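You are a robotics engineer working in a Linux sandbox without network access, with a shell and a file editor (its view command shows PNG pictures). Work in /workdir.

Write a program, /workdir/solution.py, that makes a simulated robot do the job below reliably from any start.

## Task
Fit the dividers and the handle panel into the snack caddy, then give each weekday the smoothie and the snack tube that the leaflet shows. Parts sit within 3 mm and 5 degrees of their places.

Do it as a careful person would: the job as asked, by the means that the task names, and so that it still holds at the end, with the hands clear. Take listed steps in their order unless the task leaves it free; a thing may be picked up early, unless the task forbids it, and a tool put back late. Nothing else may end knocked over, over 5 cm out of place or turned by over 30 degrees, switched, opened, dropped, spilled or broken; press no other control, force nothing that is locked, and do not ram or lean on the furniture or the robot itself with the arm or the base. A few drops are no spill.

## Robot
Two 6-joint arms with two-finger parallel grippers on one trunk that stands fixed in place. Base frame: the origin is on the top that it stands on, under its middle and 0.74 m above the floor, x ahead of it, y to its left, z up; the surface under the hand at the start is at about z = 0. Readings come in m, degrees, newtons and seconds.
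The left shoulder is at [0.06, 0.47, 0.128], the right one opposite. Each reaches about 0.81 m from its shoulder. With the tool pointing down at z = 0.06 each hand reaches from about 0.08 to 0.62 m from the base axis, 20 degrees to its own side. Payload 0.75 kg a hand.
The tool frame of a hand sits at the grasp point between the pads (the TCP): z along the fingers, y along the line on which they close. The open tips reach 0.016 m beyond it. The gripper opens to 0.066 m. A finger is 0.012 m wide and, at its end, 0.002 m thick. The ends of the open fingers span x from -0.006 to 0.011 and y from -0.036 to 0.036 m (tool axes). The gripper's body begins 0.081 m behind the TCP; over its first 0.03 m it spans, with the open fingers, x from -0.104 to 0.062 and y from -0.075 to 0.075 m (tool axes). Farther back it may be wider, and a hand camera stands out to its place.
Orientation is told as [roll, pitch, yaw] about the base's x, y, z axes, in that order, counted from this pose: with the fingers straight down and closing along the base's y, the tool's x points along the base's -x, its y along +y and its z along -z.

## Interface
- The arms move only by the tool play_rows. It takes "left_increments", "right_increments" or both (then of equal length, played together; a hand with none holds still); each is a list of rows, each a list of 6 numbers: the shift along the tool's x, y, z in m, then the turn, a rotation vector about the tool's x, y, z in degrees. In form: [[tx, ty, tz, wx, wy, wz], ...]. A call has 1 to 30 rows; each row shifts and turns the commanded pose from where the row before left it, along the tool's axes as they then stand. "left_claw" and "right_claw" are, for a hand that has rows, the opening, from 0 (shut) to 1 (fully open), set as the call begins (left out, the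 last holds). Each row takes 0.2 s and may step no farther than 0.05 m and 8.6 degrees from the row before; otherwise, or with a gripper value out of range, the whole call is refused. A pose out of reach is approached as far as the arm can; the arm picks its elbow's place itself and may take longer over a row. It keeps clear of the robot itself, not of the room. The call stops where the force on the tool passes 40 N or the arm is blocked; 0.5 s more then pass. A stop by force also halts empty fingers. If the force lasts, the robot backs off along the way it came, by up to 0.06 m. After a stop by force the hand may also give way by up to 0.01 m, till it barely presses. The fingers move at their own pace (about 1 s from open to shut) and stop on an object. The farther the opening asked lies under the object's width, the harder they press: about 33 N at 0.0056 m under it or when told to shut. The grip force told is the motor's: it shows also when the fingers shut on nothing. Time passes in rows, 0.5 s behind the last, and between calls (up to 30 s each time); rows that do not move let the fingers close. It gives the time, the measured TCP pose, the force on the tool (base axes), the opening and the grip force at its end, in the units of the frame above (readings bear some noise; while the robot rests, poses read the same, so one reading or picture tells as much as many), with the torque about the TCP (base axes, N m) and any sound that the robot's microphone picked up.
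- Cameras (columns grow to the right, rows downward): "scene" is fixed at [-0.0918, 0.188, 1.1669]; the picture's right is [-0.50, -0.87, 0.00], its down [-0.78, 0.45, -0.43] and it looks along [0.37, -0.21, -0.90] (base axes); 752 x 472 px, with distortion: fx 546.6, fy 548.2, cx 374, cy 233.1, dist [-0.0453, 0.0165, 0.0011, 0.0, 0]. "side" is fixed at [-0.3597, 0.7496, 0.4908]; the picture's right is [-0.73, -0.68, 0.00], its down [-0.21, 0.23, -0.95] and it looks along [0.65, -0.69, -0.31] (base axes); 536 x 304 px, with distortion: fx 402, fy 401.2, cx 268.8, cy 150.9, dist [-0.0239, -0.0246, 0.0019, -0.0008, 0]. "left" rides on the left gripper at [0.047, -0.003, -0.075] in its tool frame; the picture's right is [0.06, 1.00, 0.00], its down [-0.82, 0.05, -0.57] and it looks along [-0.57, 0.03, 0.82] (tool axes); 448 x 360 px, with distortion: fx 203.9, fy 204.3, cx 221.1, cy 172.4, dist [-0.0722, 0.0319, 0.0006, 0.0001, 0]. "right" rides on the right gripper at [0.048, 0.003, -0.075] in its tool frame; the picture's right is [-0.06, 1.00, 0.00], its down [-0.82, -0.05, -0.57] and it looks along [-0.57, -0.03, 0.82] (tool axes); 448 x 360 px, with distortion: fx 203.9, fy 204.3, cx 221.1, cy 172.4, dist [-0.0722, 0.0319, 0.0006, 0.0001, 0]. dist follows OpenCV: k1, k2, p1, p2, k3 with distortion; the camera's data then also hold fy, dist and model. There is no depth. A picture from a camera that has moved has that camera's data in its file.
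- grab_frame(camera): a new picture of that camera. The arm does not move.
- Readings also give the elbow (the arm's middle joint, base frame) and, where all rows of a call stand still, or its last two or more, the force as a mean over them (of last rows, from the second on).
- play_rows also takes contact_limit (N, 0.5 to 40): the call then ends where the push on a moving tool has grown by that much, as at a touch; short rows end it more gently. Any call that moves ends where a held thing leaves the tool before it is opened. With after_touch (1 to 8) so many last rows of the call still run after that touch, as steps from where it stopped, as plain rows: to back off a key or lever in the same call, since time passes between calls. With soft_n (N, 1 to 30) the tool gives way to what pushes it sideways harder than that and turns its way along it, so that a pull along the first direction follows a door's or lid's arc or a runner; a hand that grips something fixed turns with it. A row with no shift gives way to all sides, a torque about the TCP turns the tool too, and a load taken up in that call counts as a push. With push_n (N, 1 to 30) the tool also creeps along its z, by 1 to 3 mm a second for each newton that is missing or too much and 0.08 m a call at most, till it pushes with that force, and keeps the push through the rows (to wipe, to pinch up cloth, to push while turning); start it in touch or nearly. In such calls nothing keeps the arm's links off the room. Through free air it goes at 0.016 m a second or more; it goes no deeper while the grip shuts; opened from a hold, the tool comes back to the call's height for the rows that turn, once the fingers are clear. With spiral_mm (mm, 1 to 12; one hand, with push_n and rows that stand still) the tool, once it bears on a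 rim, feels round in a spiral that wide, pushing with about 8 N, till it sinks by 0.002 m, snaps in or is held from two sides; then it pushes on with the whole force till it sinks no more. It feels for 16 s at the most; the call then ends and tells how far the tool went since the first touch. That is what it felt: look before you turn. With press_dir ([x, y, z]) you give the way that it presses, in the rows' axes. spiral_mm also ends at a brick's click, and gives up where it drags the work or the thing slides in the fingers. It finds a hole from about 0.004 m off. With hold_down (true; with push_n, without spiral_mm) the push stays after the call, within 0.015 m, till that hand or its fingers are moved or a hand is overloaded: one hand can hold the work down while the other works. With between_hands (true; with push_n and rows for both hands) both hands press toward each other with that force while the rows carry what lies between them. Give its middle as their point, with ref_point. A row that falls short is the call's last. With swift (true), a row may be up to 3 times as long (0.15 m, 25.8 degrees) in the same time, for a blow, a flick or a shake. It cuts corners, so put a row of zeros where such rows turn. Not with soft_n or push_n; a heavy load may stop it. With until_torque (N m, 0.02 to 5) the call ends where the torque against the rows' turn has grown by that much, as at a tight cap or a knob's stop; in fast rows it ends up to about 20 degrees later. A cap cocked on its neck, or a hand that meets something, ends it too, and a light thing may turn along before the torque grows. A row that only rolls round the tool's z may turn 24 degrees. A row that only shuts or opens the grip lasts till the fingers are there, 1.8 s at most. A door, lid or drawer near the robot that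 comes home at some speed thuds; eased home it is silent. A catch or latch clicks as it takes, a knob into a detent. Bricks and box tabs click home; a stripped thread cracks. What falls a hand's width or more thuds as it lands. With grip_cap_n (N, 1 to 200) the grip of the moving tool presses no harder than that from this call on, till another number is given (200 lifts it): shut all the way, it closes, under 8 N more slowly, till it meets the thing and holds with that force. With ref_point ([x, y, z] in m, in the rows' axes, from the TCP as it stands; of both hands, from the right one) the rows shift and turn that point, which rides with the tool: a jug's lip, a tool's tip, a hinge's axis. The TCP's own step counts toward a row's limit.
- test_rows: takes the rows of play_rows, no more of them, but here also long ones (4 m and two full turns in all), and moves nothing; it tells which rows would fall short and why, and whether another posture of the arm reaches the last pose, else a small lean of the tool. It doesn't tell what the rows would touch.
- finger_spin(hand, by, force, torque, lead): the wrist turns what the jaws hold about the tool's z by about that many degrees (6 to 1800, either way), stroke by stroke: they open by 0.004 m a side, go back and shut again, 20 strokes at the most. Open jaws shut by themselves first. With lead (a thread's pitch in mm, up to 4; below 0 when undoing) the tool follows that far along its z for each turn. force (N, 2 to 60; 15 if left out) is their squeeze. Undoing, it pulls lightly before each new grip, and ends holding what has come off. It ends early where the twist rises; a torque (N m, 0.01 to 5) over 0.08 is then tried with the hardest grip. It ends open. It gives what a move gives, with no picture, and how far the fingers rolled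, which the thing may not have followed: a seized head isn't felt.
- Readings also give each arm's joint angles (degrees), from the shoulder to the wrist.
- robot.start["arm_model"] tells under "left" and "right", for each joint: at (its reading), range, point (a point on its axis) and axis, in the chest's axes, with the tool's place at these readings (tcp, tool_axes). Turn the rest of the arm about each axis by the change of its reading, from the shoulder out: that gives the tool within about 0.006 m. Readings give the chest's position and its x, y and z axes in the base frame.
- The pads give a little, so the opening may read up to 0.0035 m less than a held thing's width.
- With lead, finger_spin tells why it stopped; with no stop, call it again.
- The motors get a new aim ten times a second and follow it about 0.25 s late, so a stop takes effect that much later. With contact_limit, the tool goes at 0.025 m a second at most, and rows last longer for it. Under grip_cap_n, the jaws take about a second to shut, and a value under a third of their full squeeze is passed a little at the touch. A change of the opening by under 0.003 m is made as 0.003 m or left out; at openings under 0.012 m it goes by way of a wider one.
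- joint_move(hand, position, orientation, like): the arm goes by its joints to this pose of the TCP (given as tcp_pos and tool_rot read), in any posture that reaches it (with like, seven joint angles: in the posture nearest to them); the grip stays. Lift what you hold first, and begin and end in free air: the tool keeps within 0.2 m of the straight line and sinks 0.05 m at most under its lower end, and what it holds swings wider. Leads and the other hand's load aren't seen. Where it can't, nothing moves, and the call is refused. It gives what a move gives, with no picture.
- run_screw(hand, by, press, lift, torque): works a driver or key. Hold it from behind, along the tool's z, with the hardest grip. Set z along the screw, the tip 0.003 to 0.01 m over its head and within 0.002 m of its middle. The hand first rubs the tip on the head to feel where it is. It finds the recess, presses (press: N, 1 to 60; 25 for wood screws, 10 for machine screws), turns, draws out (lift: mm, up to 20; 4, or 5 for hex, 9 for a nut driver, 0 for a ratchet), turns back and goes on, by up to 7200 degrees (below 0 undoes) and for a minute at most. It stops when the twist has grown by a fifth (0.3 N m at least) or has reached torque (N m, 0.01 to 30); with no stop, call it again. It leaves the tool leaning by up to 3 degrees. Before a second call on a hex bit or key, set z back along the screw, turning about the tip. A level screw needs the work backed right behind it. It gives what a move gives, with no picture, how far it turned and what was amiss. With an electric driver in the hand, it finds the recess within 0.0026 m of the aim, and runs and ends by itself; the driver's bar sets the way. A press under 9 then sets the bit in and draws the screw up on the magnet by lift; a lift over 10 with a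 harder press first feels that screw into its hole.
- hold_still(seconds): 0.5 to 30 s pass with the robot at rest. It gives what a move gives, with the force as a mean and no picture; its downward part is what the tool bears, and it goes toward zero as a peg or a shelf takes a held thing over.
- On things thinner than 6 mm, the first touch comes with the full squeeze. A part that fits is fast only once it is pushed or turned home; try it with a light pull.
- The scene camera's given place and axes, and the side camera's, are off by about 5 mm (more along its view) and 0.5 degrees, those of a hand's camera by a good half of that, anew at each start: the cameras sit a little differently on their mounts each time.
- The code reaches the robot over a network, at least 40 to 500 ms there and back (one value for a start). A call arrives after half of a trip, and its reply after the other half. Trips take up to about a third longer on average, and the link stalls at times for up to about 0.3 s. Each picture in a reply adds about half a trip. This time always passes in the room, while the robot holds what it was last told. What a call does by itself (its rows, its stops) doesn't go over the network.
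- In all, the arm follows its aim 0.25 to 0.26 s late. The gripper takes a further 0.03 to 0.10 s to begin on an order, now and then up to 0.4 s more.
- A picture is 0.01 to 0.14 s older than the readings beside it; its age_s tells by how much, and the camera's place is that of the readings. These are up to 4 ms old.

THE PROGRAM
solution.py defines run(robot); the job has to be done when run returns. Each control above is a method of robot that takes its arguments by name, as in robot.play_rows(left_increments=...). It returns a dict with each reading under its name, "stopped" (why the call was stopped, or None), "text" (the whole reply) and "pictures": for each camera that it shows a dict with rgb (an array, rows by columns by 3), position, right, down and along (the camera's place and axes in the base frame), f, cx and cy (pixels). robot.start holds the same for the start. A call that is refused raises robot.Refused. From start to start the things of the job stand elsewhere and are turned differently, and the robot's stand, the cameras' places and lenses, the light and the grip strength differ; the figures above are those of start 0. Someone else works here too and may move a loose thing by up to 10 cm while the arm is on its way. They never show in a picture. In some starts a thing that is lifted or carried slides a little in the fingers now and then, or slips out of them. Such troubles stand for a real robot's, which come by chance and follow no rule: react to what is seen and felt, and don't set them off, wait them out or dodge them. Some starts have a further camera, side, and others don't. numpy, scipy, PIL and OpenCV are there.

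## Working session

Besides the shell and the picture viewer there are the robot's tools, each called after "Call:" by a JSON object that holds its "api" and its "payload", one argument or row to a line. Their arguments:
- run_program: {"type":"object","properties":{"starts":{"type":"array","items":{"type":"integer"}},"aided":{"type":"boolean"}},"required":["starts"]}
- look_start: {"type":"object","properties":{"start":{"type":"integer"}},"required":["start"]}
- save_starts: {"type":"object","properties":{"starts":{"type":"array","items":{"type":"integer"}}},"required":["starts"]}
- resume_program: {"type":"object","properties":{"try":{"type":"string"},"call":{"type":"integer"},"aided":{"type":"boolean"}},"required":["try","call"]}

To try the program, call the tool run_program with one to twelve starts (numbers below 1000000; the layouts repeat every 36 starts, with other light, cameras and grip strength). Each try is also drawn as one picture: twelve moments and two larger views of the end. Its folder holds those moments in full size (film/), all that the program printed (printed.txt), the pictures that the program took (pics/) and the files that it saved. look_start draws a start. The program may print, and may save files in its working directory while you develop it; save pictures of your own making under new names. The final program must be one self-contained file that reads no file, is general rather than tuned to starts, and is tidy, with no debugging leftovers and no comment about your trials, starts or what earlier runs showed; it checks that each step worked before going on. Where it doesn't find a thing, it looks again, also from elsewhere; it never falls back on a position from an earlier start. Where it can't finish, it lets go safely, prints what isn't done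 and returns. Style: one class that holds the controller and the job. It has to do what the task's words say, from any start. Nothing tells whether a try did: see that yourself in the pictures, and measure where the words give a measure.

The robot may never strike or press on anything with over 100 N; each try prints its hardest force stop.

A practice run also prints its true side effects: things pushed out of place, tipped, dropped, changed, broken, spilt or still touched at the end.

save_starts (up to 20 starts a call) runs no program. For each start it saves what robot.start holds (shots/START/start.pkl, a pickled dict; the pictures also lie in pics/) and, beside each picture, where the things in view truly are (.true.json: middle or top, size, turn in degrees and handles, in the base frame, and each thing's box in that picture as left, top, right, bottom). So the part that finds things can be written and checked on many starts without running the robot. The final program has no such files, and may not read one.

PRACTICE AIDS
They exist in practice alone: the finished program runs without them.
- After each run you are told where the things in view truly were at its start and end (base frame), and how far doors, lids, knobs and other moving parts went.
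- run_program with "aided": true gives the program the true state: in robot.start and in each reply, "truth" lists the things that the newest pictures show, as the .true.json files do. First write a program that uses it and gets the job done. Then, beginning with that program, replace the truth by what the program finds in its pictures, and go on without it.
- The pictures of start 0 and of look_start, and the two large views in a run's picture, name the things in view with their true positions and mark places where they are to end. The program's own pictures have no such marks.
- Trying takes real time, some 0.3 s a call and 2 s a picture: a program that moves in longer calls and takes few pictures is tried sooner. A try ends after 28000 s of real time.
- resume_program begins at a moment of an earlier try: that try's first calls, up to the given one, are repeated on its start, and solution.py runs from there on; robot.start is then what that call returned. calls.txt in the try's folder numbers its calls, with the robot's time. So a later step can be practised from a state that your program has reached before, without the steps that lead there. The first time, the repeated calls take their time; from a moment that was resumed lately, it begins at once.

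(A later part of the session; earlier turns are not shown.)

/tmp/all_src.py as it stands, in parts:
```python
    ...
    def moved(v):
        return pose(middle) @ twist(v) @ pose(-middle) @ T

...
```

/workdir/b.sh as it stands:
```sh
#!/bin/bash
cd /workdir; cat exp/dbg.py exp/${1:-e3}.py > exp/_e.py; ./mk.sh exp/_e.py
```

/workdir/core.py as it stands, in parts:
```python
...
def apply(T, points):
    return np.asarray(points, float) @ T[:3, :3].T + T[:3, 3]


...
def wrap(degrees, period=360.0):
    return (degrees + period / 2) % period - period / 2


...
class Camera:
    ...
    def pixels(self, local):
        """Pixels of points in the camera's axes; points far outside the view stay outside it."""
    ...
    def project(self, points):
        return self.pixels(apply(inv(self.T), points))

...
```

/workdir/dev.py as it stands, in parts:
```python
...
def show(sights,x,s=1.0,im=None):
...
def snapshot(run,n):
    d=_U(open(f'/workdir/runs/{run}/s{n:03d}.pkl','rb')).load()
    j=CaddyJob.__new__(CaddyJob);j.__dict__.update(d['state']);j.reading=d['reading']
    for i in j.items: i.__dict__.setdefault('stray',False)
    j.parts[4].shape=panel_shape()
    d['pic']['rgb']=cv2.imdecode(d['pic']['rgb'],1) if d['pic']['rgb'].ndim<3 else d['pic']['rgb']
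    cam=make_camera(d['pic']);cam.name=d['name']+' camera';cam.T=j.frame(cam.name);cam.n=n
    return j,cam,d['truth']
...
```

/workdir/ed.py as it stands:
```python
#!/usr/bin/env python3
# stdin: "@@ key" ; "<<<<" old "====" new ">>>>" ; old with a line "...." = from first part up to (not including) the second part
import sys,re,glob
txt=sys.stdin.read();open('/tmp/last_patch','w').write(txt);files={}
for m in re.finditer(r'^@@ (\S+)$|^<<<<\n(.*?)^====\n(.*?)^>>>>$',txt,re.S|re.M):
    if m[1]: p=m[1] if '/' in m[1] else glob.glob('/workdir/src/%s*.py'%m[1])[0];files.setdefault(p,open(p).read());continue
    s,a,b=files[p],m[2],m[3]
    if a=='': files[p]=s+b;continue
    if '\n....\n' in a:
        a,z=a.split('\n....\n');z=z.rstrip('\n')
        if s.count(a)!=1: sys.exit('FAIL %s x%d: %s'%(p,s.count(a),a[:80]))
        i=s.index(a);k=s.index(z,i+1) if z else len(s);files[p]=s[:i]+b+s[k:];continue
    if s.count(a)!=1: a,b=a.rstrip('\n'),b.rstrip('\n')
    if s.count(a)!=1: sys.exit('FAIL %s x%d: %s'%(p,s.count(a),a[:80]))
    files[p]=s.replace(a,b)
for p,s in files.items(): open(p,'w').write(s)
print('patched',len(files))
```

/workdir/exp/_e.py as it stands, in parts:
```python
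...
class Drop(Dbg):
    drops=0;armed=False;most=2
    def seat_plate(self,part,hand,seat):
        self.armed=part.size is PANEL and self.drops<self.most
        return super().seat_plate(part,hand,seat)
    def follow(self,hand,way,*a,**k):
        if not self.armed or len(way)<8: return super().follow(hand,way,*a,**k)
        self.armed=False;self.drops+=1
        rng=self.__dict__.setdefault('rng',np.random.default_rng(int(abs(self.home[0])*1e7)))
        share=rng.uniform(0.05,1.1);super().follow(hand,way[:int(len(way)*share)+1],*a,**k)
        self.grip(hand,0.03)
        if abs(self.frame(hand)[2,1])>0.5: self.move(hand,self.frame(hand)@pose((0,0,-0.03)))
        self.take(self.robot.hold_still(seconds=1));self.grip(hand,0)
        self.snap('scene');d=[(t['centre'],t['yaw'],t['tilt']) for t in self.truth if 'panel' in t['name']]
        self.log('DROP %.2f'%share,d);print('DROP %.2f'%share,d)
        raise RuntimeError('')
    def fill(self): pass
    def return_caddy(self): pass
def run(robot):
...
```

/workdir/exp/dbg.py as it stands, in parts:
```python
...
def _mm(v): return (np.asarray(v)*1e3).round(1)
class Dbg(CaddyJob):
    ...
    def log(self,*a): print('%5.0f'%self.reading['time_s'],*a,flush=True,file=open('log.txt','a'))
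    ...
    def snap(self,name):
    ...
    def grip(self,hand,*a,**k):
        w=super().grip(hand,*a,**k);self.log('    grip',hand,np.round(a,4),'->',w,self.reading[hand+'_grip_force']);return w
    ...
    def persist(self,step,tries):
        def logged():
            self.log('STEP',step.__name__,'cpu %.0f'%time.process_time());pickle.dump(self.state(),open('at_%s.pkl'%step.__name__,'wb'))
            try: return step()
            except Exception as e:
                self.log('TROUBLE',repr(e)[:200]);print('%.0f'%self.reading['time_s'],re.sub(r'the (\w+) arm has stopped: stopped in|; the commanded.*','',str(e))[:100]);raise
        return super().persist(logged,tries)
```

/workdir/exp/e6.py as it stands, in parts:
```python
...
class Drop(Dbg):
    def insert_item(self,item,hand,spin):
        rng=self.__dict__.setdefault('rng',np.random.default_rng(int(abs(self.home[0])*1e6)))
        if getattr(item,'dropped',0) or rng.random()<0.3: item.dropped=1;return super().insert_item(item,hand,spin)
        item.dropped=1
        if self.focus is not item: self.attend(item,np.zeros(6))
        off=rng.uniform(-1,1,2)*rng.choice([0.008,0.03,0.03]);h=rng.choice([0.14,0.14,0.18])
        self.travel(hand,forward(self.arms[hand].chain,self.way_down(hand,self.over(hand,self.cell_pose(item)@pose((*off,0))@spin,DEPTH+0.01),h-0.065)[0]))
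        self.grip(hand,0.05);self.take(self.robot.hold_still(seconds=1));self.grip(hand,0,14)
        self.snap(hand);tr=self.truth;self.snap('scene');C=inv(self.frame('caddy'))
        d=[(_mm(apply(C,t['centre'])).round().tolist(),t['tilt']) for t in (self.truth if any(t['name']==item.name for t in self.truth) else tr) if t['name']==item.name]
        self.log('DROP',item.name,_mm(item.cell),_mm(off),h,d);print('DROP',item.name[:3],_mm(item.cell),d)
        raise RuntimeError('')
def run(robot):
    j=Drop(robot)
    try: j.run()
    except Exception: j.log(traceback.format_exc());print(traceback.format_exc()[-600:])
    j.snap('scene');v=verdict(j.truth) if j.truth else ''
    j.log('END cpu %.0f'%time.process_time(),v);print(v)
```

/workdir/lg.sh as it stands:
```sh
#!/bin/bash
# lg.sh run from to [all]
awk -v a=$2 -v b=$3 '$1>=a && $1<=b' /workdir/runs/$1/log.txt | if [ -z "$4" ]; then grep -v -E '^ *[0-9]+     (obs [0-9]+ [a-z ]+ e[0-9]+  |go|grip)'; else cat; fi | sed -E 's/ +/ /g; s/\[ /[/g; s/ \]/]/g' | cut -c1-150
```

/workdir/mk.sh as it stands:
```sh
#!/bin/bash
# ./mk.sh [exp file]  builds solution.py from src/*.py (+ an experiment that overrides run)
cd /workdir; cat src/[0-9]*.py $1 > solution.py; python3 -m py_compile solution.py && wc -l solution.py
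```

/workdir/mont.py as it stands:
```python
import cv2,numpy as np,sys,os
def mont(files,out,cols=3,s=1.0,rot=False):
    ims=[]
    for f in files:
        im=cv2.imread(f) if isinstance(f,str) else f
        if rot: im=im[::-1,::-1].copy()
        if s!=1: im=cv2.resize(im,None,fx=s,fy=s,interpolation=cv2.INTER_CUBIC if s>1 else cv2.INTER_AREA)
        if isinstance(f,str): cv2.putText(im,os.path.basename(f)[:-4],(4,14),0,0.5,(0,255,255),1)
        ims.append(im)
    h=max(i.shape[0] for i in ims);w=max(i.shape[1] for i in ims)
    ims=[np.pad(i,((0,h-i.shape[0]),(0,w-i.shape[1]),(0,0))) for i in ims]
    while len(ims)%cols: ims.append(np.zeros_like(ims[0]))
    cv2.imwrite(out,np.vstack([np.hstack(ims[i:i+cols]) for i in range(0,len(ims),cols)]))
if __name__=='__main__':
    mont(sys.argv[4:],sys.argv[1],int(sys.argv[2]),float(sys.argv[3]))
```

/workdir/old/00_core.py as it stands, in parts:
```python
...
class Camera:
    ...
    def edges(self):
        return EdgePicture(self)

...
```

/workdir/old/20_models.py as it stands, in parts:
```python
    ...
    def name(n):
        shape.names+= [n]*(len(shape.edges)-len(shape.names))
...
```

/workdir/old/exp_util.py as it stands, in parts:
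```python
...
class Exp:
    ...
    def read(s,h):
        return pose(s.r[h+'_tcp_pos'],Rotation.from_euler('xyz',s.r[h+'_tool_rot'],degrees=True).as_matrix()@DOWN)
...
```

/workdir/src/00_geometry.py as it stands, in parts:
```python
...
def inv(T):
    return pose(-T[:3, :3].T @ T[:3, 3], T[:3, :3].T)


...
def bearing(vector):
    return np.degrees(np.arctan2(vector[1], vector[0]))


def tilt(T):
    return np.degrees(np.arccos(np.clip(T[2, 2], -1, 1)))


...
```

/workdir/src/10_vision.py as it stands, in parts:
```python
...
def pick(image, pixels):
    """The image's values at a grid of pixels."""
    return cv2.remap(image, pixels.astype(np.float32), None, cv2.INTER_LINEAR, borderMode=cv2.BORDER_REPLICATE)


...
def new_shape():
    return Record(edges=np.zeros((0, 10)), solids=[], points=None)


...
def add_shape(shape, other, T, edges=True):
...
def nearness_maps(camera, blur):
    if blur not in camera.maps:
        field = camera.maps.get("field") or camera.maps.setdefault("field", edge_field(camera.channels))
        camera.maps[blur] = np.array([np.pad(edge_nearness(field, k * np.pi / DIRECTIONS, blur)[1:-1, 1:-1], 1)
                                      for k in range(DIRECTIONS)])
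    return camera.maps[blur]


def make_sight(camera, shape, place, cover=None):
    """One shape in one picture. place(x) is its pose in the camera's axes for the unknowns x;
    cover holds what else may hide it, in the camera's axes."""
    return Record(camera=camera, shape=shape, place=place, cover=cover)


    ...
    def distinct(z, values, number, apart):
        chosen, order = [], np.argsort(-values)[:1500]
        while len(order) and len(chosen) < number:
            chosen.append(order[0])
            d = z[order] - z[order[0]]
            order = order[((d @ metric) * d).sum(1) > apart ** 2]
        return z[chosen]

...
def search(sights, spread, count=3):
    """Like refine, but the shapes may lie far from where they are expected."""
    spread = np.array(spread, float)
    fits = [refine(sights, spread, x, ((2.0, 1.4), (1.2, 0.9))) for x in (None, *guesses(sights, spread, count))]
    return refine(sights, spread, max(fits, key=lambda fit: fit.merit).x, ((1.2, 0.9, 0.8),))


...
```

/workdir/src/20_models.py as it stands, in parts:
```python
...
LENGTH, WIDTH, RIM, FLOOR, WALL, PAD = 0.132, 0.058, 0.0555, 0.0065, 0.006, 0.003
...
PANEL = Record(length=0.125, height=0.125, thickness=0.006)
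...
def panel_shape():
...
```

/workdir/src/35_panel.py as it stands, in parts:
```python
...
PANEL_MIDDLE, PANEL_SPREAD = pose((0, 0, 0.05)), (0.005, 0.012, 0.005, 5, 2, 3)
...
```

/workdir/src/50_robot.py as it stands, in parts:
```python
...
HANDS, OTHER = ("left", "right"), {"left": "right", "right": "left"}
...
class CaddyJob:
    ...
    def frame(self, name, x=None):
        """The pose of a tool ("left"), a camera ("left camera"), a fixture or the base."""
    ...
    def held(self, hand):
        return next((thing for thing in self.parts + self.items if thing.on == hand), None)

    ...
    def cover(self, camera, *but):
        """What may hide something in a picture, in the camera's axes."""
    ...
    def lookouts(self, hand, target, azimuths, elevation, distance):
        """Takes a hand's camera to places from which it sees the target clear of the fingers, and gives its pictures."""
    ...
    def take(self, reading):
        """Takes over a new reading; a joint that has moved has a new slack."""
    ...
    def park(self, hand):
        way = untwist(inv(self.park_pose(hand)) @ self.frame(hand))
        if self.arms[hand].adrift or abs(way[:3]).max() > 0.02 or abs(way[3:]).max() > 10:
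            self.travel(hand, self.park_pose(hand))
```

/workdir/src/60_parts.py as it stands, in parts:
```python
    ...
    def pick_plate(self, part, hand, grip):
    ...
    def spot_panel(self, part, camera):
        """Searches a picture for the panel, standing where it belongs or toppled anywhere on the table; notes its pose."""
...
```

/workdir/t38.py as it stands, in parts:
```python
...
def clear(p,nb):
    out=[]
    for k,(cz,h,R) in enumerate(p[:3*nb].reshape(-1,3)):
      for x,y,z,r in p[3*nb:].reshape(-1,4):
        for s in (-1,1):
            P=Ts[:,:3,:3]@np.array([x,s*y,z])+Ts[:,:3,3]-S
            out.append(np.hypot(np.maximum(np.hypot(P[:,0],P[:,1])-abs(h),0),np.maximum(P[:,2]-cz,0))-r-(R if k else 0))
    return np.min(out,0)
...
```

```bash
cd /workdir && ./lg.sh 024_start69 488 510 all; cat > t55.py <<'E'
# regression of spot_panel on all logged searches
exec(open("dev.py").read())
import re
real=fit_panel;got=[]
def fit_panel(*a): got.append(real(*a));return got[-1]
ims=[]
for f in sorted(sum((glob.glob(f'runs/{r}*/log.txt') for r in sys.argv[1:]),[])):
    run=f.split('/')[1]
    for n in re.findall(r'  panel (\d+)',open(f).read()):
        j,cam,tr=snapshot(run,int(n));part=j.parts[4];got.clear();t0=time.time()
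        r=j.spot_panel(part,cam);t=[t for t in tr if 'panel' in t['name']]
        def err(f):
            if not t: return 999,99,99
            d=apply(f.T,(0,0,.0625))-t[0]['centre'];ray=t[0]['centre']-cam.T[:3,3];ray/=np.linalg.norm(ray)
            return round(np.linalg.norm(d-ray*(d@ray))*1e3),round(d@ray*1e3),round(max(abs(tilt(f.T)-t[0]['tilt']),abs(wrap(bearing(f.T[:,0])-t[0]['yaw'],180))))
        got.sort(key=lambda f:-f.merit);ok=lambda f:err(f)[0]<14 and err(f)[2]<9
        good=[f for f in got if ok(f)];bad=[f for f in got if not ok(f)]
        print(run[2:3],run[9:],n,cam.name[:2],'ok' if r and ok(Record(T=part.T)) else 'WRONG' if r else 'none','%.0fs'%(time.time()-t0),*['%s %.2f/%d %s'%(k,g[0].score,g[0].support,err(g[0])) for k,g in (('+',good),('-',bad)) if g])
        if not (r and ok(Record(T=part.T))) and got:
            s=make_sight(cam,part.shape,lambda v:inv(cam.T)@got[0].T,j.cover(cam,part));im=show([s],None,1.3);c=(project(cam,apply(got[0].T,(0,0,.06)))*1.3)
            im=cv2.copyMakeBorder(im,200,200,200,200,0);c=np.clip(c,0,cam.size*1.3).astype(int);ims.append(im[c[1]+50:c[1]+350,c[0]+50:c[0]+350])
while len(ims)>4 and len(ims)%4: ims.append(ims[0]*0)
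if ims: cv2.imwrite('v/a.png',np.vstack([np.hstack(ims[i:i+4]) for i in range(0,min(len(ims),12),4)]))
E
python3 t55.py 024
```

```text
 488 go right 15 [228. -121. 237.] miss [0.3 0.1 1.2] [0.1 -0.2 -0.2] F [-2.0, -5.5, -1.4] o66.0
 488 panel 88 right True [245. -51. 59.] -113 90 [([0.248, -0.05, 0.059], -113.0, 90)]
 488 PICK handle panel left 90
 498 go left 33 [194. -29. 119.] miss [49.3 31.8 15.4] [0. -0.3 6.1] F [2.2, -5.3, 2.2] ADRIFT o25.1
 501 go left 4 [243. 2. 190.] miss [55.5 26.7 23.2] [0.2 -0.1 5.9] F [-4.7, 10.3, -3.8] ADRIFT o25.1
 503 go left 9 [194. -29. 119.] miss [72.1 35. 84.5] [0.4 0.1 8.5] F [-1.6, 4.3, -1.1] ADRIFT o25.1
 506 go left 7 [194. -29. 119.] miss [72.1 34.9 77.5] [-0.3 -0.4 8.4] F [-1.8, 4.0, -0.7] ADRIFT o25.1
 506 TROUBLE RuntimeError('the left arm does not get to its goal')
4 52 70 sc ok 3s + 0.83/112 (6, 2, 1) - 0.72/87 (5, 22, 130)
4 52 71 le ok 2s + 0.66/158 (5, -1, 1) - 0.86/74 (160, -47, 48)
4 52 76 sc WRONG 2s - 0.61/79 (78, 71, 129)
4 52 77 le ok 2s + 0.71/155 (7, 6, 1) - 0.59/111 (17, 42, 2)
4 61 67 sc ok 2s + 0.82/99 (3, 1, 0) - 0.52/62 (49, -66, 100)
4 61 68 le ok 2s + 0.80/225 (4, 3, 0) - 0.42/124 (34, -73, 101)
4 61 73 sc ok 2s + 0.84/103 (2, -1, 2) - 0.72/90 (2, 10, 10)
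4 61 74 le ok 2s + 0.77/177 (2, 3, 0) - 0.44/90 (35, 9, 7)
4 64 72 sc ok 2s + 0.91/83 (4, 4, 1) - 0.78/73 (4, -42, 10)
4 64 73 le ok 2s + 0.79/231 (5, -2, 1) - 0.50/100 (26, -31, 61)
4 66 70 sc WRONG 2s + 0.81/60 (4, -20, 1) - 0.60/111 (16, -13, 125)
4 66 71 ri ok 2s + 0.77/155 (2, -5, 1) - 0.75/123 (2, 26, 96)
4 67 67 sc WRONG 2s + 0.70/73 (5, -5, 1) - 0.60/91 (21, -29, 122)
4 67 68 le ok 2s + 0.80/142 (4, -2, 2) - 0.63/107 (9, 42, 99)
4 69 70 sc ok 2s + 0.74/118 (4, -47, 3) - 0.64/108 (163, -81, 77)
4 69 71 le ok 2s + 0.79/170 (4, 2, 1) - 0.61/102 (161, 6, 76)
4 69 76 sc WRONG 2s - 0.63/78 (48, -16, 66)
4 69 77 le none 2s - 0.52/92 (20, 79, 117)
4 69 78 le WRONG 2s - 0.69/91 (89, 33, 109)
4 69 79 sc WRONG 2s - 0.62/82 (51, 15, 90)
4 69 80 le none 2s - 0.46/107 (29, -17, 9)
4 69 81 le WRONG 2s - 0.69/108 (90, 32, 108)
4 69 82 sc WRONG 3s - 0.71/95 (68, 68, 119)
4 69 83 le none 2s - 0.47/131 (44, -30, 9)
4 69 84 le WRONG 3s - 0.65/161 (74, 9, 88)
4 69 87 sc ok 2s + 0.90/114 (4, -6, 2) - 0.89/105 (4, 7, 19)
4 69 88 ri ok 2s + 0.77/178 (3, -1, 0) - 0.55/76 (84, -33, 67)
```

View /workdir/v/a.png

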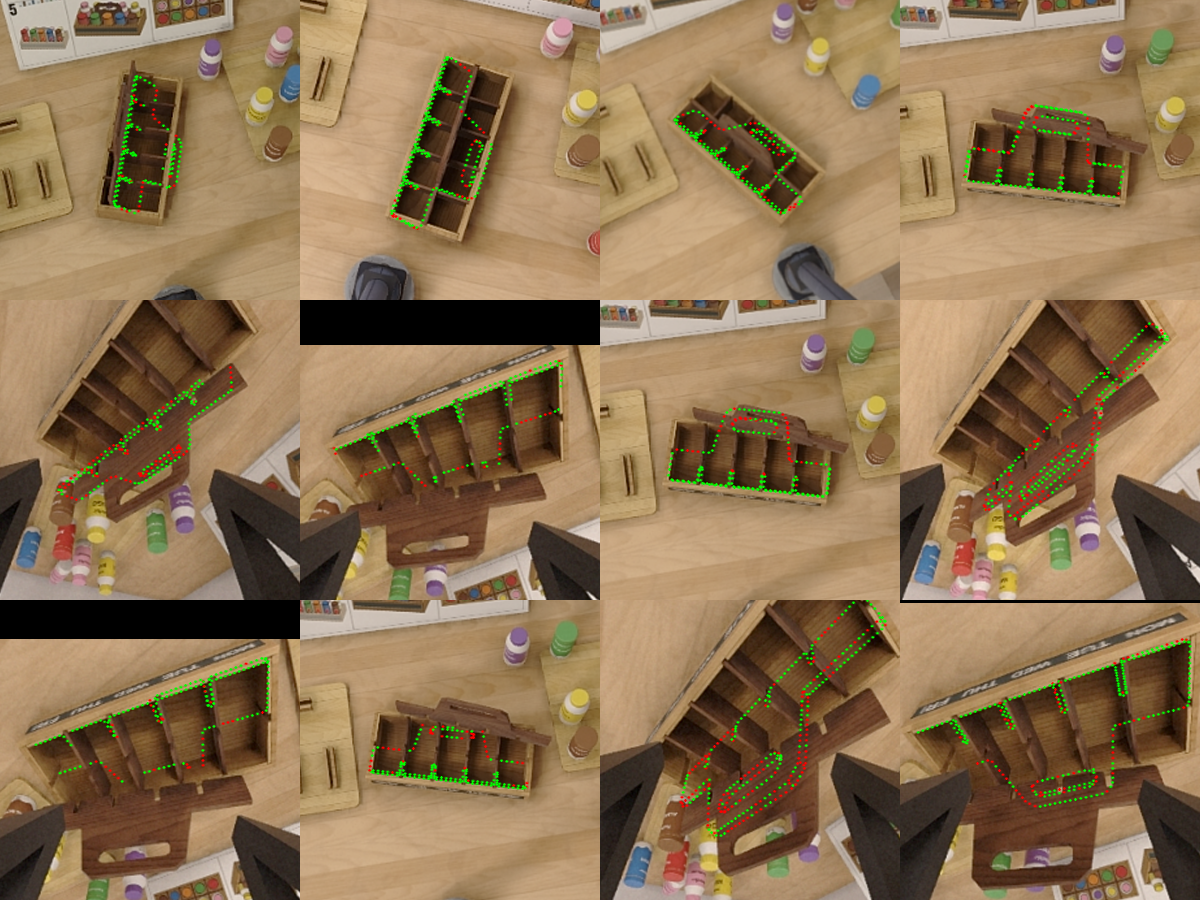

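```bash
cd /workdir && ./ed.py <<'E'
@@ 35
<<<<
    falls = np.c_[rng.choice(seeds, 30000), rng.choice((0, 0, RIM), 30000), rng.normal(size=(30000, 3)) * (1000, 8, 18)]
====
    turns = rng.normal(size=(30000, 3)) * (1000, 8, 18) - (0, 0, 90 * upright)
    falls = np.c_[rng.choice(seeds, len(turns)), rng.choice((0, RIM), len(turns)), turns]
>>>>
<<<<
def fall_guesses(camera, dark, count):
    """The poses that best explain a picture's dark patches by the panel, lying or leaning."""
    rng, seeds = np.random.default_rng(0), np.argwhere(cv2.erode(dark, np.ones((7, 7))) > 0.5)[:, ::-1]
====
def fall_guesses(camera, dark, upright):
    """The poses that best explain a picture's dark patches by the panel, roughly upright or roughly lying."""
    rng, seeds = np.random.default_rng(0), np.argwhere(cv2.erode(dark, np.ones((5, 5))) > 0.5)[:, ::-1]
>>>>
<<<<
    return distinct[:count]
====
    return distinct[:5]
>>>>
<<<<
    """Lays the panel's outline on a picture, starting from the pose T."""
====
    """Lays the panel's outline on a picture, starting from the pose T.
    Its notched foot counts for little, as the caddy with its dividers looks much the same."""
>>>>
<<<<
    fit = search([make_sight(camera, panel_shape(), lambda v: inv(camera.T) @ moved(v), cover)], PANEL_SPREAD)
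====
    shape = add_shape(new_shape(), panel_shape(), np.eye(4))
    shape.edges[shape.edges[:, [2, 5]].max(1) < 0.03, 9] = 0.2
    fit = search([make_sight(camera, shape, lambda v: inv(camera.T) @ moved(v), cover)], PANEL_SPREAD)
>>>>
@@ 60
<<<<
        cover = self.cover(camera, part)
        fit = max((fit_panel(camera, T, cover) for T in poses + fall_guesses(camera, dark, 6)), key=lambda fit: fit.merit)
====
        poses += fall_guesses(camera, dark, True) + fall_guesses(camera, dark, False)
        cover = self.cover(camera, part)
        fit = max((fit_panel(camera, T, cover) for T in poses), key=lambda fit: fit.merit * fit.score)
>>>>
<<<<
            self.pick_plate(part, *plan[:2])
====
            self.park(OTHER[plan[0]])
            self.pick_plate(part, *plan[:2])
>>>>
E
sed -i 's/got.sort(key=lambda f:-f.merit)/got.sort(key=lambda f:-f.merit*f.score)/' t55.py; python3 t55.py 024
```

```text
patched 2
4 52 70 sc ok 3s + 0.83/89 (6, 3, 1) - 0.75/58 (8, 21, 121)
4 52 71 le ok 3s + 0.73/137 (6, 4, 1) - 0.85/73 (159, -76, 56)
4 52 76 sc WRONG 4s - 0.78/37 (102, 11, 13)
4 52 77 le ok 5s + 0.71/127 (6, 1, 0) - 0.56/92 (17, 42, 2)
4 61 67 sc ok 4s + 0.85/68 (3, 5, 0) - 0.70/42 (55, -66, 91)
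4 61 68 le ok 4s + 0.87/130 (4, 3, 0) - 0.55/102 (47, -66, 78)
4 61 73 sc ok 4s + 0.84/69 (2, 0, 3) - 0.70/40 (193, -120, 73)
4 61 74 le ok 4s + 0.85/121 (2, 3, 0) - 0.57/55 (13, -58, 69)
4 64 72 sc ok 4s + 0.92/59 (3, 3, 0) - 0.89/38 (119, -91, 65)
4 64 73 le ok 4s + 0.78/174 (5, -2, 1) - 0.75/85 (104, -62, 43)
4 66 70 sc ok 3s + 0.77/49 (3, -2, 1) - 0.74/43 (30, -84, 25)
4 66 71 ri ok 4s + 0.85/144 (2, -5, 1) - 0.78/94 (53, -31, 14)
4 67 67 sc ok 5s + 0.73/61 (5, -21, 2) - 0.76/49 (48, -14, 10)
4 67 68 le ok 5s + 0.80/124 (4, -2, 2) - 0.68/54 (6, 37, 98)
4 69 70 sc ok 4s + 0.79/95 (3, -4, 1) - 0.75/52 (180, -101, 74)
4 69 71 le ok 4s + 0.80/120 (4, 0, 2) - 0.65/56 (162, -63, 75)
4 69 76 sc WRONG 4s - 0.75/37 (323, 73, 78)
4 69 77 le ok 4s + 0.78/131 (3, 0, 0) - 0.63/88 (8, 34, 9)
4 69 78 le WRONG 3s - 0.75/79 (91, -103, 18)
4 69 79 sc none 3s - 0.90/26 (342, 152, 78)
4 69 80 le ok 3s + 0.79/145 (3, -1, 0) - 0.66/64 (104, -29, 11)
4 69 81 le WRONG 4s - 0.81/83 (124, -46, 14)
4 69 82 sc none 4s - 0.94/24 (347, 144, 77)
4 69 83 le ok 3s + 0.79/158 (3, -1, 0) - 0.75/63 (102, -62, 10)
4 69 84 le WRONG 3s - 0.73/97 (120, -52, 15)
4 69 87 sc ok 4s + 0.88/73 (4, -7, 2) - 0.88/63 (4, 9, 19)
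4 69 88 ri ok 4s + 0.77/119 (3, 0, 1) - 0.61/51 (59, 4, 77)
```

```bash
cd /workdir && ./ed.py <<'E'
@@ 35
<<<<
    return blur * nearness_maps(camera, blur)[directions, v, u].mean(0) + 0.5 * pick(dark, pixels(face)).mean(1)
====
    facing = abs((poses[:, :3, 1] * poses[:, :3, 3]).sum(1)) / np.linalg.norm(poses[:, :3, 3], axis=1)
    match = blur * nearness_maps(camera, blur)[directions, v, u].mean(0) + 0.5 * pick(dark, pixels(face)).mean(1)
    return match * np.minimum(facing, 0.5) ** 0.2
>>>>
<<<<
    """For many falls, how well the panel's outline lies on edges and its face on dark pixels."""
====
    """For many falls, how well the panel's outline lies on edges and its face on dark pixels; seen edge on, that tells less."""
>>>>
E
python3 t55.py 024 | grep -v " ok .*+ 0.[789]"
```

```text
patched 1
4 52 76 sc WRONG 3s - 0.76/42 (17, 22, 2)
4 69 82 sc none 2s - 0.51/67 (63, -30, 46)
4 69 84 le none 3s - 0.51/95 (58, -18, 8)
```

```bash
cd /workdir && ./ed.py <<'E'
@@ 60
<<<<
            self.park(OTHER[plan[0]])
====
>>>>
<<<<
        return any(self.spot_panel(part, camera) for camera in self.lookouts(hand, target, azimuths, 60, 0.27))
====
        self.park(OTHER[hand])
        seen = any(self.spot_panel(part, camera) for camera in self.lookouts(hand, target, azimuths, 60, 0.27))
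        self.park(hand)
        return seen
>>>>
@@ 80
<<<<
(self.assemble, 6)
====
(self.assemble, 8)
>>>>
E
sed -n '/def fetch_fallen/,/def watch/p' src/60_parts.py; cat src/25_items.py
```

```text
patched 2
    def fetch_fallen(self, part):
        """Takes the panel up again after it has slipped out, unless it has dropped into its seat."""
        if part.size is not PANEL or not any(self.spot_panel(part, camera) and self.inspect_panel(part) for camera in self.views()):
            raise RuntimeError(f"a {part.name} is lost")
        seat = self.frame("caddy") @ SEATS[4]
        if apart(self.place(part), seat) > 0.005:
            plan = self.seat_plan(part, SEATS[4], self.frame("caddy"), -99)
            if not plan:
                raise RuntimeError("the panel has fallen out of reach")
            self.pick_plate(part, *plan[:2])
            self.park(part.on)
        else:
            self.attend(part, np.zeros(6), "caddy", SEATS[4])
            self.confirm(part, HANDS[:1], SEATED, 0.003)

    def spot_panel(self, part, camera):
        """Searches a picture for the panel, standing where it belongs or toppled anywhere on the table; notes its pose."""
        pixels = np.dstack(np.meshgrid(*map(np.arange, camera.size))).reshape(-1, 2)
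        table = self.outside("table", *TABLE, on_level(camera, pixels, 0.02)).reshape(camera.rgb.shape[:2]) < 0
        shown = table & (depth_map(camera, self.cover(camera, "caddy", *self.parts)) > 2)
        dark = np.float32(shown * np.clip(5 * (self.white[camera.name][0] - camera.channels[..., 0] - 0.75), 0, 1))
        poses = [self.frame("rack") @ RACK_PLACES[4], *(raised(self.frame("caddy") @ SEATS[4], lift) for lift in (0, 0.02, 0.04))]
        poses += fall_guesses(camera, dark, True) + fall_guesses(camera, dark, False)
        cover = self.cover(camera, part)
        fit = max((fit_panel(camera, T, cover) for T in poses), key=lambda fit: fit.merit * fit.score)
        if fit.score < SURE_SCORE or fit.support < 35:
            return False
        self.attend(part, PANEL_SPREAD, "base", fit.T)
        return True

    def inspect_panel(self, part):
        """Whether the nearer hand's camera also sees the fallen panel."""
        target = apply(self.place(part), PANEL_MIDDLE[:3, 3])
        hand = min(HANDS, key=lambda hand: np.linalg.norm(target - self.arms[hand].chain.shoulder) - 0.1 * (hand == "left"))
        azimuths = bearing(target - self.arms[hand].chain.shoulder) + np.array([0, 30, -30])
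        self.park(OTHER[hand])
        seen = any(self.spot_panel(part, camera) for camera in self.lookouts(hand, target, azimuths, 60, 0.27))
        self.park(hand)
        return seen

    def watch(self, hands, turn=3.0):


# ---------------------------------------------------------------- smoothies and tubes
# An item's axes: z from the middle of its foot to its cap. Each band has z and radius at both ends, and is white or not.
# It is gripped by its top or by its body: the height of the pads' middle, and the width there.

SMOOTHIE = Record(height=0.1, radius=0.0196, top=(0.096, 0.0276), body=(0.058, 0.0392),
                  rings=((0.003, 0.02), (0.071, 0.02), (0.0873, 0.0138)),
                  bands=((0.003, 0.02, 0.021, 0.02, True), (0.021, 0.02, 0.071, 0.02, False),
                         (0.071, 0.02, 0.0873, 0.0136, True), (0.0873, 0.0138, 0.0998, 0.0139, False)))
TUBE = Record(height=0.082, radius=0.0182, top=(0.0785, 0.0368), body=(0.054, 0.036), rings=((0.0015, 0.0186),),
              bands=((0.0015, 0.0186, 0.012, 0.0186, True), (0.012, 0.0186, 0.072, 0.0186, False),
                     (0.072, 0.0184, 0.0818, 0.0184, False)))
TOP_LEANS, BODY_LEANS, LYING_LEANS = (0, 10, 20, 30), (42, 52), (70, 90, 110, 130)


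def item_grips(size, lying, cramped):
    """Ways to hold an item: the lean against its axis, the spin about it, the width held and the unspun tool pose.
    Where a lying item is cramped, the spin may also set the fingers off to one side, so that they roll it clear."""
    grips = []
    for lean in sorted({sign * lean for lean in BODY_LEANS + (LYING_LEANS if lying else TOP_LEANS) for sign in (-1, 1)}):
        height, width = size.top if abs(lean) in TOP_LEANS else size.body
        T = tool_pose((0, 0, np.interp(abs(lean), (70, 130), (height, 0.025))), 0, lean) @ inv(PADS)
        spins = 180 * (lean < 0) + np.array([0, -15, 15]) if lying else range(0, 360, 15)
        grips += [Record(lean=lean, spin=flat_pose(0, 0, spin) @ pose((0, offset, 0)), offset=offset, width=width, T=T,
                         key=(lean, spin, offset)) for spin in spins for offset in ((0, -0.005, 0.005) if lying and cramped else (0,))]
    return grips


def core_points(size):
    return np.outer(np.linspace(0, 1, 5), (0, 0, size.height))


def round_shape(size, eye=None):
    """An item with its outline as seen from the eye; without an eye, with edges all over it."""
    shape = new_shape()
    for bands in (size.bands[:-1], size.bands[-1:]):
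        add_solid(shape, np.vstack([ring(band[k + 1], band[k], 12) for band in bands for k in (0, 2)]))
    for z, radius in size.rings + (size.bands[-1][2:4],):
        corners = ring(1.006 * radius, z, 24)
        for a, b in zip(corners, np.roll(corners, -1, 0)):
            add_edge(shape, a, b, weight=1.0 if z > 0.01 else 0.5)
    for z0, r0, z1, r1, _ in size.bands:
        if eye is None:
            angles = np.arange(0, 360, 22.5)
        else:
            grazing = (r0 + (r1 - r0) / (z1 - z0) * (eye[2] - z0)) / max(np.hypot(eye[0], eye[1]), 1e-6)
            angles = bearing(eye) + np.degrees(np.arccos(grazing)) * np.array([-1, 1]) if abs(grazing) < 0.97 else ()
        for angle in angles:
            add_edge(shape, *(rot("z", angle) @ (r, 0, z) for z, r in ((z0, r0), (z1, r1))))
    return shape
```

```bash
cd /workdir && python3 - <<'E'
e6=open('exp/e6.py').read()
extra='''    drops=0;armed=False;most=2
    def seat_plate(self,part,hand,seat):
        self.armed=part.size is PANEL and self.drops<self.most
        return super().seat_plate(part,hand,seat)
    def follow(self,hand,way,opening=None,free=True):
        if not self.armed or len(way)<8: return super().follow(hand,way,opening,free)
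        self.armed=False;self.drops+=1;part=self.held(hand)
        rng=self.__dict__.setdefault('rng',np.random.default_rng(int(abs(self.home[0])*1e7)))
        bar=abs(part.taken.grip[1,1])<0.5
        share=rng.uniform(0.1,0.35) if bar else rng.uniform(0.45,0.75);k=int(len(way)*share)+1
        super().follow(hand,way[:k],None,free)
        part.on=None;super().follow(hand,way[k:k+3],0.03,free);part.on=hand
        self.take(self.robot.hold_still(seconds=1));self.grip(hand,0)
        self.snap('scene');C=inv(self.frame('caddy'));d=[(_mm(apply(C,t['centre'])).round().tolist(),t['tilt']) for t in self.truth if 'panel' in t['name']]
        self.log('DROP %.2f'%share,d);print('DROP panel',d)
        raise RuntimeError('')
def run(robot):'''
open('exp/e8.py','w').write(e6.replace('def run(robot):',extra).replace('rng.random()<0.3','rng.random()<0.6'))
E
sed -i "s/print('%.0f'%self.reading\['time_s'\],re.sub/str(e) and print('%.0f'%self.reading['time_s'],re.sub/" exp/dbg.py; ./b.sh e8
```

```text
2299 solution.py
```

Call:
{"api": "run_program", "payload": {
  "starts": [61,64,66,67,69],
  "aided": true
}}

```text
start 61: the program ran to its end; ended at 1329 s after 673 calls; force stops 0; side effects: none; picture: runs/025_start61/film.png
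truly, at the start (base frame, m): snack caddy middle [0.235, -0.043, 0.028], turned -176.0 degrees; divider middle [0.293, 0.342, 0.034], turned 0.0 degrees; divider middle [0.293, 0.282, 0.034], turned 0.0 degrees; divider middle [0.293, 0.222, 0.034], turned 0.0 degrees; divider middle [0.293, 0.162, 0.034], turned 0.0 degrees; handle panel middle [0.408, 0.252, 0.072], turned -90.0 degrees; strawberry smoothie middle [0.408, -0.315, 0.059], turned -105.0 degrees; mango smoothie middle [0.333, -0.249, 0.059], turned -96.0 degrees; blueberry smoothie middle [0.325, -0.322, 0.059], turned -72.0 degrees; strawberry smoothie middle [0.311, -0.555, 0.019], turned 1.0 degrees; mango smoothie middle [0.423, -0.396, 0.059], turned -158.0 degrees; raisin tube middle [0.251, -0.358, 0.05], turned 169.0 degrees; pistachio tube middle [0.307, -0.411, 0.05], turned -84.0 degrees; apricot tube middle [0.108, -0.319, 0.041], turned -151.0 degrees; cashew tube middle [0.451, -0.169, 0.041], turned 116.0 degrees; almond tube middle [0.241, -0.224, 0.05], turned -133.0 degrees
truly, at the end (base frame, m): snack caddy middle [0.233, -0.039, 0.028], turned -176.0 degrees; divider middle [0.159, -0.044, 0.031], turned -86.0 degrees; divider middle [0.208, -0.04, 0.031], turned -86.0 degrees; divider middle [0.258, -0.037, 0.031], turned -86.0 degrees; divider middle [0.308, -0.034, 0.031], turned -86.0 degrees; handle panel middle [0.234, -0.039, 0.069], turned -176.0 degrees; strawberry smoothie middle [0.184, -0.066, 0.056], turned -27.0 degrees; mango smoothie middle [0.136, -0.068, 0.056], turned -62.0 degrees; blueberry smoothie middle [0.235, -0.064, 0.056], turned 172.0 degrees; strawberry smoothie middle [0.335, -0.059, 0.056], turned 93.0 degrees; mango smoothie middle [0.285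, -0.058, 0.056], turned -27.0 degrees; raisin tube middle [0.333, -0.007, 0.047], turned -111.0 degrees; pistachio tube middle [0.282, -0.008, 0.047], turned -36.0 degrees; apricot tube middle [0.232, -0.014, 0.047], turned -84.0 degrees; cashew tube middle [0.183, -0.017, 0.047], turned -177.0 degrees; almond tube middle [0.132, -0.018, 0.047], turned -54.0 degrees
DROP panel [([-80.0, -168.0, 23.0], 76)]
DROP panel [([-57.0, -258.0, 27.0], 91)]
DROP man [-50.  26.] [([-87.0, 214.0, 59.0], 0), ([-77.0, 48.0, 106.0], 0)]
501  row 5 (right hand): the held thing left the tool
DROP rai [-100.  -26.] [([-77.0, -139.0, 18.0], 90)]
DROP str [-100.   26.] [([-156.0, 286.0, 59.0], 0), ([-95.0, -82.0, 58.0], 134)]
993 a strawberry smoothie is not where it was
1284 the left arm does not get to its goal
OK worst 4.1

start 64: the program ran to its end; ended at 1356 s after 637 calls; force stops 0; side effects: caddy drink was dropped, not set down; caddy drink was dropped, not set down; caddy handle was dropped, not set down; caddy drink was dropped, not set down; picture: runs/025_start64/film.png
truly, at the start (base frame, m): snack caddy middle [0.252, -0.066, 0.028], turned -29.0 degrees; divider middle [0.293, 0.342, 0.034], turned 0.0 degrees; divider middle [0.293, 0.282, 0.034], turned 0.0 degrees; divider middle [0.293, 0.222, 0.034], turned 0.0 degrees; divider middle [0.293, 0.162, 0.034], turned 0.0 degrees; handle panel middle [0.408, 0.252, 0.072], turned -90.0 degrees; strawberry smoothie middle [0.416, -0.316, 0.059], turned -100.0 degrees; mango smoothie middle [0.336, -0.257, 0.059], turned -91.0 degrees; blueberry smoothie middle [0.41, -0.25, 0.059], turned -82.0 degrees; strawberry smoothie middle [0.333, -0.458, 0.059], turned 134.0 degrees; mango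 smoothie middle [0.422, -0.382, 0.059], turned -64.0 degrees; raisin tube middle [0.251, -0.339, 0.05], turned -118.0 degrees; pistachio tube middle [0.348, -0.389, 0.05], turned -79.0 degrees; apricot tube middle [0.168, -0.385, 0.041], turned 103.0 degrees; cashew tube middle [0.342, -0.323, 0.05], turned -95.0 degrees; almond tube middle [0.267, -0.25, 0.05], turned 82.0 degrees
truly, at the end (base frame, m): snack caddy middle [0.253, -0.069, 0.028], turned -29.0 degrees; divider middle [0.275, -0.081, 0.031], turned -119.0 degrees; divider middle [0.231, -0.057, 0.031], turned -118.0 degrees; divider middle [0.319, -0.105, 0.031], turned -119.0 degrees; divider middle [0.188, -0.032, 0.031], turned -119.0 degrees; handle panel middle [0.253, -0.069, 0.069], turned -29.0 degrees; strawberry smoothie middle [0.179, 0.001, 0.056], turned 64.0 degrees; mango smoothie middle [0.222, -0.021, 0.056], turned -74.0 degrees; blueberry smoothie middle [0.262, -0.046, 0.056], turned -53.0 degrees; strawberry smoothie middle [0.31, -0.069, 0.056], turned 47.0 degrees; mango smoothie middle [0.352, -0.097, 0.056], turned -31.0 degrees; raisin tube middle [0.153, -0.042, 0.047], turned -117.0 degrees; pistachio tube middle [0.198, -0.065, 0.047], turned -140.0 degrees; apricot tube middle [0.239, -0.093, 0.047], turned -75.0 degrees; cashew tube middle [0.287, -0.114, 0.047], turned -33.0 degrees; almond tube middle [0.329, -0.137, 0.047], turned 77.0 degrees
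DROP panel [([10.0, 168.0, 9.0], 84)]
DROP panel [([-33.0, 331.0, 31.0], 91)]
DROP str [50. 26.] [([264.0, -141.0, 59.0], 0), ([78.0, 41.0, 76.0], 71)]
DROP str [-100.   26.] [([-261.0, 44.0, 20.0], 90), ([77.0, 43.0, 76.0], 71)]
DROP pis [-50. -26.] [([-63.0, -29.0, 71.0], 59)]
DROP alm [100. -26.] [([150.0, -75.0, 23.0], 83)]
DROP man [100.  26.] [([-49.0, 27.0, 56.0], 0), ([102.0, 22.0, 56.0], 0)]
OK worst 3.6

start 66: the program ran to its end; ended at 1093 s after 567 calls; force stops 0; side effects: none; picture: runs/025_start66/film.png
truly, at the start (base frame, m): snack caddy middle [0.243, -0.075, 0.028], turned -179.0 degrees; divider middle [0.293, 0.342, 0.034], turned 0.0 degrees; divider middle [0.293, 0.282, 0.034], turned 0.0 degrees; divider middle [0.293, 0.222, 0.034], turned 0.0 degrees; divider middle [0.293, 0.162, 0.034], turned 0.0 degrees; handle panel middle [0.408, 0.252, 0.072], turned -90.0 degrees; strawberry smoothie middle [0.426, -0.181, 0.05], turned 61.0 degrees; mango smoothie middle [0.322, -0.233, 0.059], turned 36.0 degrees; blueberry smoothie middle [0.428, -0.269, 0.059], turned -108.0 degrees; strawberry smoothie middle [0.253, -0.552, 0.019], turned 176.0 degrees; mango smoothie middle [0.434, -0.378, 0.059], turned -37.0 degrees; raisin tube middle [0.137, -0.304, 0.041], turned 3.0 degrees; pistachio tube middle [0.312, -0.411, 0.05], turned -146.0 degrees; apricot tube middle [0.256, -0.32, 0.05], turned 76.0 degrees; cashew tube middle [0.353, -0.309, 0.05], turned -85.0 degrees; almond tube middle [0.258, -0.249, 0.05], turned -108.0 degrees
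truly, at the end (base frame, m): snack caddy middle [0.233, -0.07, 0.028], turned -180.0 degrees; divider middle [0.158, -0.071, 0.031], turned -90.0 degrees; divider middle [0.208, -0.071, 0.031], turned -90.0 degrees; divider middle [0.258, -0.071, 0.031], turned -90.0 degrees; divider middle [0.308, -0.071, 0.031], turned -90.0 degrees; handle panel middle [0.232, -0.071, 0.069], turned 0.0 degrees; strawberry smoothie middle [0.334, -0.096, 0.056], turned 60.0 degrees; mango smoothie middle [0.133, -0.095, 0.056], turned 66.0 degrees; blueberry smoothie middle [0.234, -0.097, 0.056], turned -48.0 degrees; strawberry smoothie middle [0.184, -0.097, 0.056], turned 101.0 degrees; mango smoothie middle [0.284, -0.097, 0.056], turned 54.0 degrees; raisin tube middle [0.331, -0.048, 0.047], turned -13.0 degrees; pistachio tube middle [0.282, -0.047, 0.047], turned -116.0 degrees; apricot tube middle [0.232, -0.049, 0.047], turned 180.0 degrees; cashew tube middle [0.182, -0.044, 0.047], turned -176.0 degrees; almond tube middle [0.134, -0.046, 0.047], turned 162.0 degrees
DROP panel [([-45.0, -150.0, 9.0], 84)]
DROP panel [([-134.0, -138.0, 8.0], 93)]
DROP apr [  0. -26.] [([-3.0, -28.0, 93.0], 10)]
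OK worst 5.1

start 67: the program ran to its end; ended at 1615 s after 536 calls; force stops 0; side effects: caddy handle on the floor; picture: runs/025_start67/film.png
truly, at the start (base frame, m): snack caddy middle [0.231, -0.008, 0.028], turned 22.0 degrees; divider middle [0.293, 0.342, 0.034], turned 0.0 degrees; divider middle [0.293, 0.282, 0.034], turned 0.0 degrees; divider middle [0.293, 0.222, 0.034], turned 0.0 degrees; divider middle [0.293, 0.162, 0.034], turned 0.0 degrees; handle panel middle [0.408, 0.252, 0.072], turned -90.0 degrees; strawberry smoothie middle [0.414, -0.307, 0.059], turned 106.0 degrees; mango smoothie middle [0.323, -0.195, 0.05], turned -49.0 degrees; blueberry smoothie middle [0.409, -0.17, 0.05], turned 85.0 degrees; strawberry smoothie middle [0.237, -0.444, 0.059], turned -78.0 degrees; mango smoothie middle [0.408, -0.381, 0.059], turned -69.0 degrees; raisin tube middle [0.071, -0.34, 0.041], turned 79.0 degrees; pistachio tube middle [0.333, -0.381, 0.05], turned -84.0 degrees; apricot tube middle [0.079, -0.266, 0.041], turned 166.0 degrees; cashew tube middle [0.226, -0.239, 0.05], turned 45.0 degrees; almond tube middle [0.437, -0.238, 0.05], turned 109.0 degrees
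truly, at the end (base frame, m): snack caddy middle [0.231, -0.006, 0.028], turned 22.0 degrees; divider middle [0.161, -0.034, 0.031], turned -68.0 degrees; divider middle [0.208, -0.016, 0.031], turned -68.0 degrees; divider middle [0.254, 0.004, 0.031], turned -68.0 degrees; divider middle [0.3, 0.022, 0.031], turned -68.0 degrees; handle panel middle [0.086, 1.039, -0.737], turned 69.0 degrees; strawberry smoothie middle [0.414, -0.307, 0.059], turned 106.0 degrees; mango smoothie middle [0.323, -0.195, 0.05], turned -49.0 degrees; blueberry smoothie middle [0.409, -0.17, 0.05], turned 85.0 degrees; strawberry smoothie middle [0.237, -0.444, 0.059], turned -78.0 degrees; mango smoothie middle [0.408, -0.381, 0.059], turned -69.0 degrees; raisin tube middle [0.071, -0.34, 0.041], turned 79.0 degrees; pistachio tube middle [0.333, -0.381, 0.05], turned -84.0 degrees; apricot tube middle [0.079, -0.266, 0.041], turned 166.0 degrees; cashew tube middle [0.226, -0.239, 0.05], turned 45.0 degrees; almond tube middle [0.437, -0.238, 0.05], turned 109.0 degrees
DROP panel [([81.0, 133.0, 34.0], 103)]
DROP panel [([244.0, 1025.0, -737.0], 90)]
574 a handle panel is lost
653 the fingers have missed the handle panel
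894 a handle panel is lost
1130 a handle panel is lost
1373 a handle panel is lost
1611 a handle panel is lost
Not done, as a handle panel is lost. Not in the caddy: handle panel, blueberry smoothie, mango smoothie, strawberry smoothie, strawberry smoothie, mango smoothie, apricot tube, pistachio tube, cashew tube, raisin tube, almond tube
BAD 15 han 1327/90; str 373/0; man 244/0; blu 265/0; str 438/0; man 446/0; rai 283/0; pis 359/0; apr 286/0; cas 235/0; alm 266/0 worst 0.7

start 69: the program ran to its end; ended at 4030 s after 1124 calls; force stops 0; side effects: caddy drink was dropped, not set down; caddy handle was dropped, not set down; picture: runs/025_start69/film.png
truly, at the start (base frame, m): snack caddy middle [0.281, -0.052, 0.028], turned -105.0 degrees; divider middle [0.293, 0.342, 0.034], turned 0.0 degrees; divider middle [0.293, 0.282, 0.034], turned 0.0 degrees; divider middle [0.293, 0.222, 0.034], turned 0.0 degrees; divider middle [0.293, 0.162, 0.034], turned 0.0 degrees; handle panel middle [0.408, 0.252, 0.072], turned -90.0 degrees; strawberry smoothie middle [0.343, -0.415, 0.059], turned -12.0 degrees; mango smoothie middle [0.319, -0.248, 0.059], turned -7.0 degrees; blueberry smoothie middle [0.44, -0.174, 0.05], turned -167.0 degrees; strawberry smoothie middle [0.325, -0.562, 0.019], turned 175.0 degrees; mango smoothie middle [0.41, -0.435, 0.059], turned -92.0 degrees; raisin tube middle [0.288, -0.355, 0.05], turned 89.0 degrees; pistachio tube middle [0.438, -0.254, 0.05], turned -119.0 degrees; apricot tube middle [0.136, -0.29, 0.041], turned 62.0 degrees; cashew tube middle [0.229, -0.42, 0.05], turned -60.0 degrees; almond tube middle [0.258, -0.249, 0.05], turned -108.0 degrees
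truly, at the end (base frame, m): snack caddy middle [0.28, -0.042, 0.028], turned -104.0 degrees; divider middle [0.261, -0.115, 0.031], turned -14.0 degrees; divider middle [0.274, -0.066, 0.031], turned -15.0 degrees; divider middle [0.286, -0.018, 0.031], turned -14.0 degrees; divider middle [0.299, 0.031, 0.031], turned -14.0 degrees; handle panel middle [0.28, -0.041, 0.069], turned -104.0 degrees; strawberry smoothie middle [0.33, 0.051, 0.056], turned 34.0 degrees; mango smoothie middle [0.28, -0.144, 0.056], turned 6.0 degrees; blueberry smoothie middle [0.303, -0.048, 0.056], turned 133.0 degrees; strawberry smoothie middle [0.293, -0.095, 0.056], turned -31.0 degrees; mango smoothie middle [0.315, 0.004, 0.056], turned -93.0 degrees; raisin tube middle [0.155, -0.001, 0.018], turned -180.0 degrees; pistachio tube middle [0.438, -0.254, 0.05], turned -119.0 degrees; apricot tube middle [0.268, -0.003, 0.072], turned -161.0 degrees; cashew tube middle [0.241, -0.083, 0.047], turned 144.0 degrees; almond tube middle [0.23, -0.131, 0.047], turned -138.0 degrees
DROP panel [([-223.0, -60.0, 26.0], 90)]
DROP panel [([-490.0, 38.0, 12.0], 89)]
512 a handle panel does not sit in its place
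DROP man [-50.  26.] [([190.0, 94.0, 59.0], 0), ([-54.0, 27.0, 56.0], 0)]
DROP apr [  0. -26.] [([-34.0, -19.0, 71.0], 125)]
DROP cas [ 50. -26.] [([66.0, -23.0, 71.0], 68)]
1513 the items that are left are out of sight or out of reach
DROP rai [-100.  -26.] [([-135.0, -134.0, 18.0], 90)]
1849 the items that are left are out of sight or out of reach
1996 the items that are left are out of sight or out of reach
2139 the items that are left are out of sight or out of reach
2284 the items that are left are out of sight or out of reach
2419 the items that are left are out of sight or out of reach
2568 the items that are left are out of sight or out of reach
2787  row 25 (left hand): the held thing left the tool
2946 the items that are left are out of sight or out of reach
3087 the items that are left are out of sight or out of reach
3236 the items that are left are out of sight or out of reach
3385 the items that are left are out of sight or out of reach
3534 the items that are left are out of sight or out of reach
3687 the items that are left are out of sight or out of reach
3836 the items that are left are out of sight or out of reach
4018  row 4 (left hand): the held thing left the tool
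Not done, as the left arm has stopped: stopped in row 4 (left hand): the held thing left the tool; the commanded pose is now the measured one. Not in the caddy: apricot tube, pistachio tube, raisin tube
4018 put back
BAD 15 rai 141/90; pis 316/0; apr 42/131 worst 4.5
```

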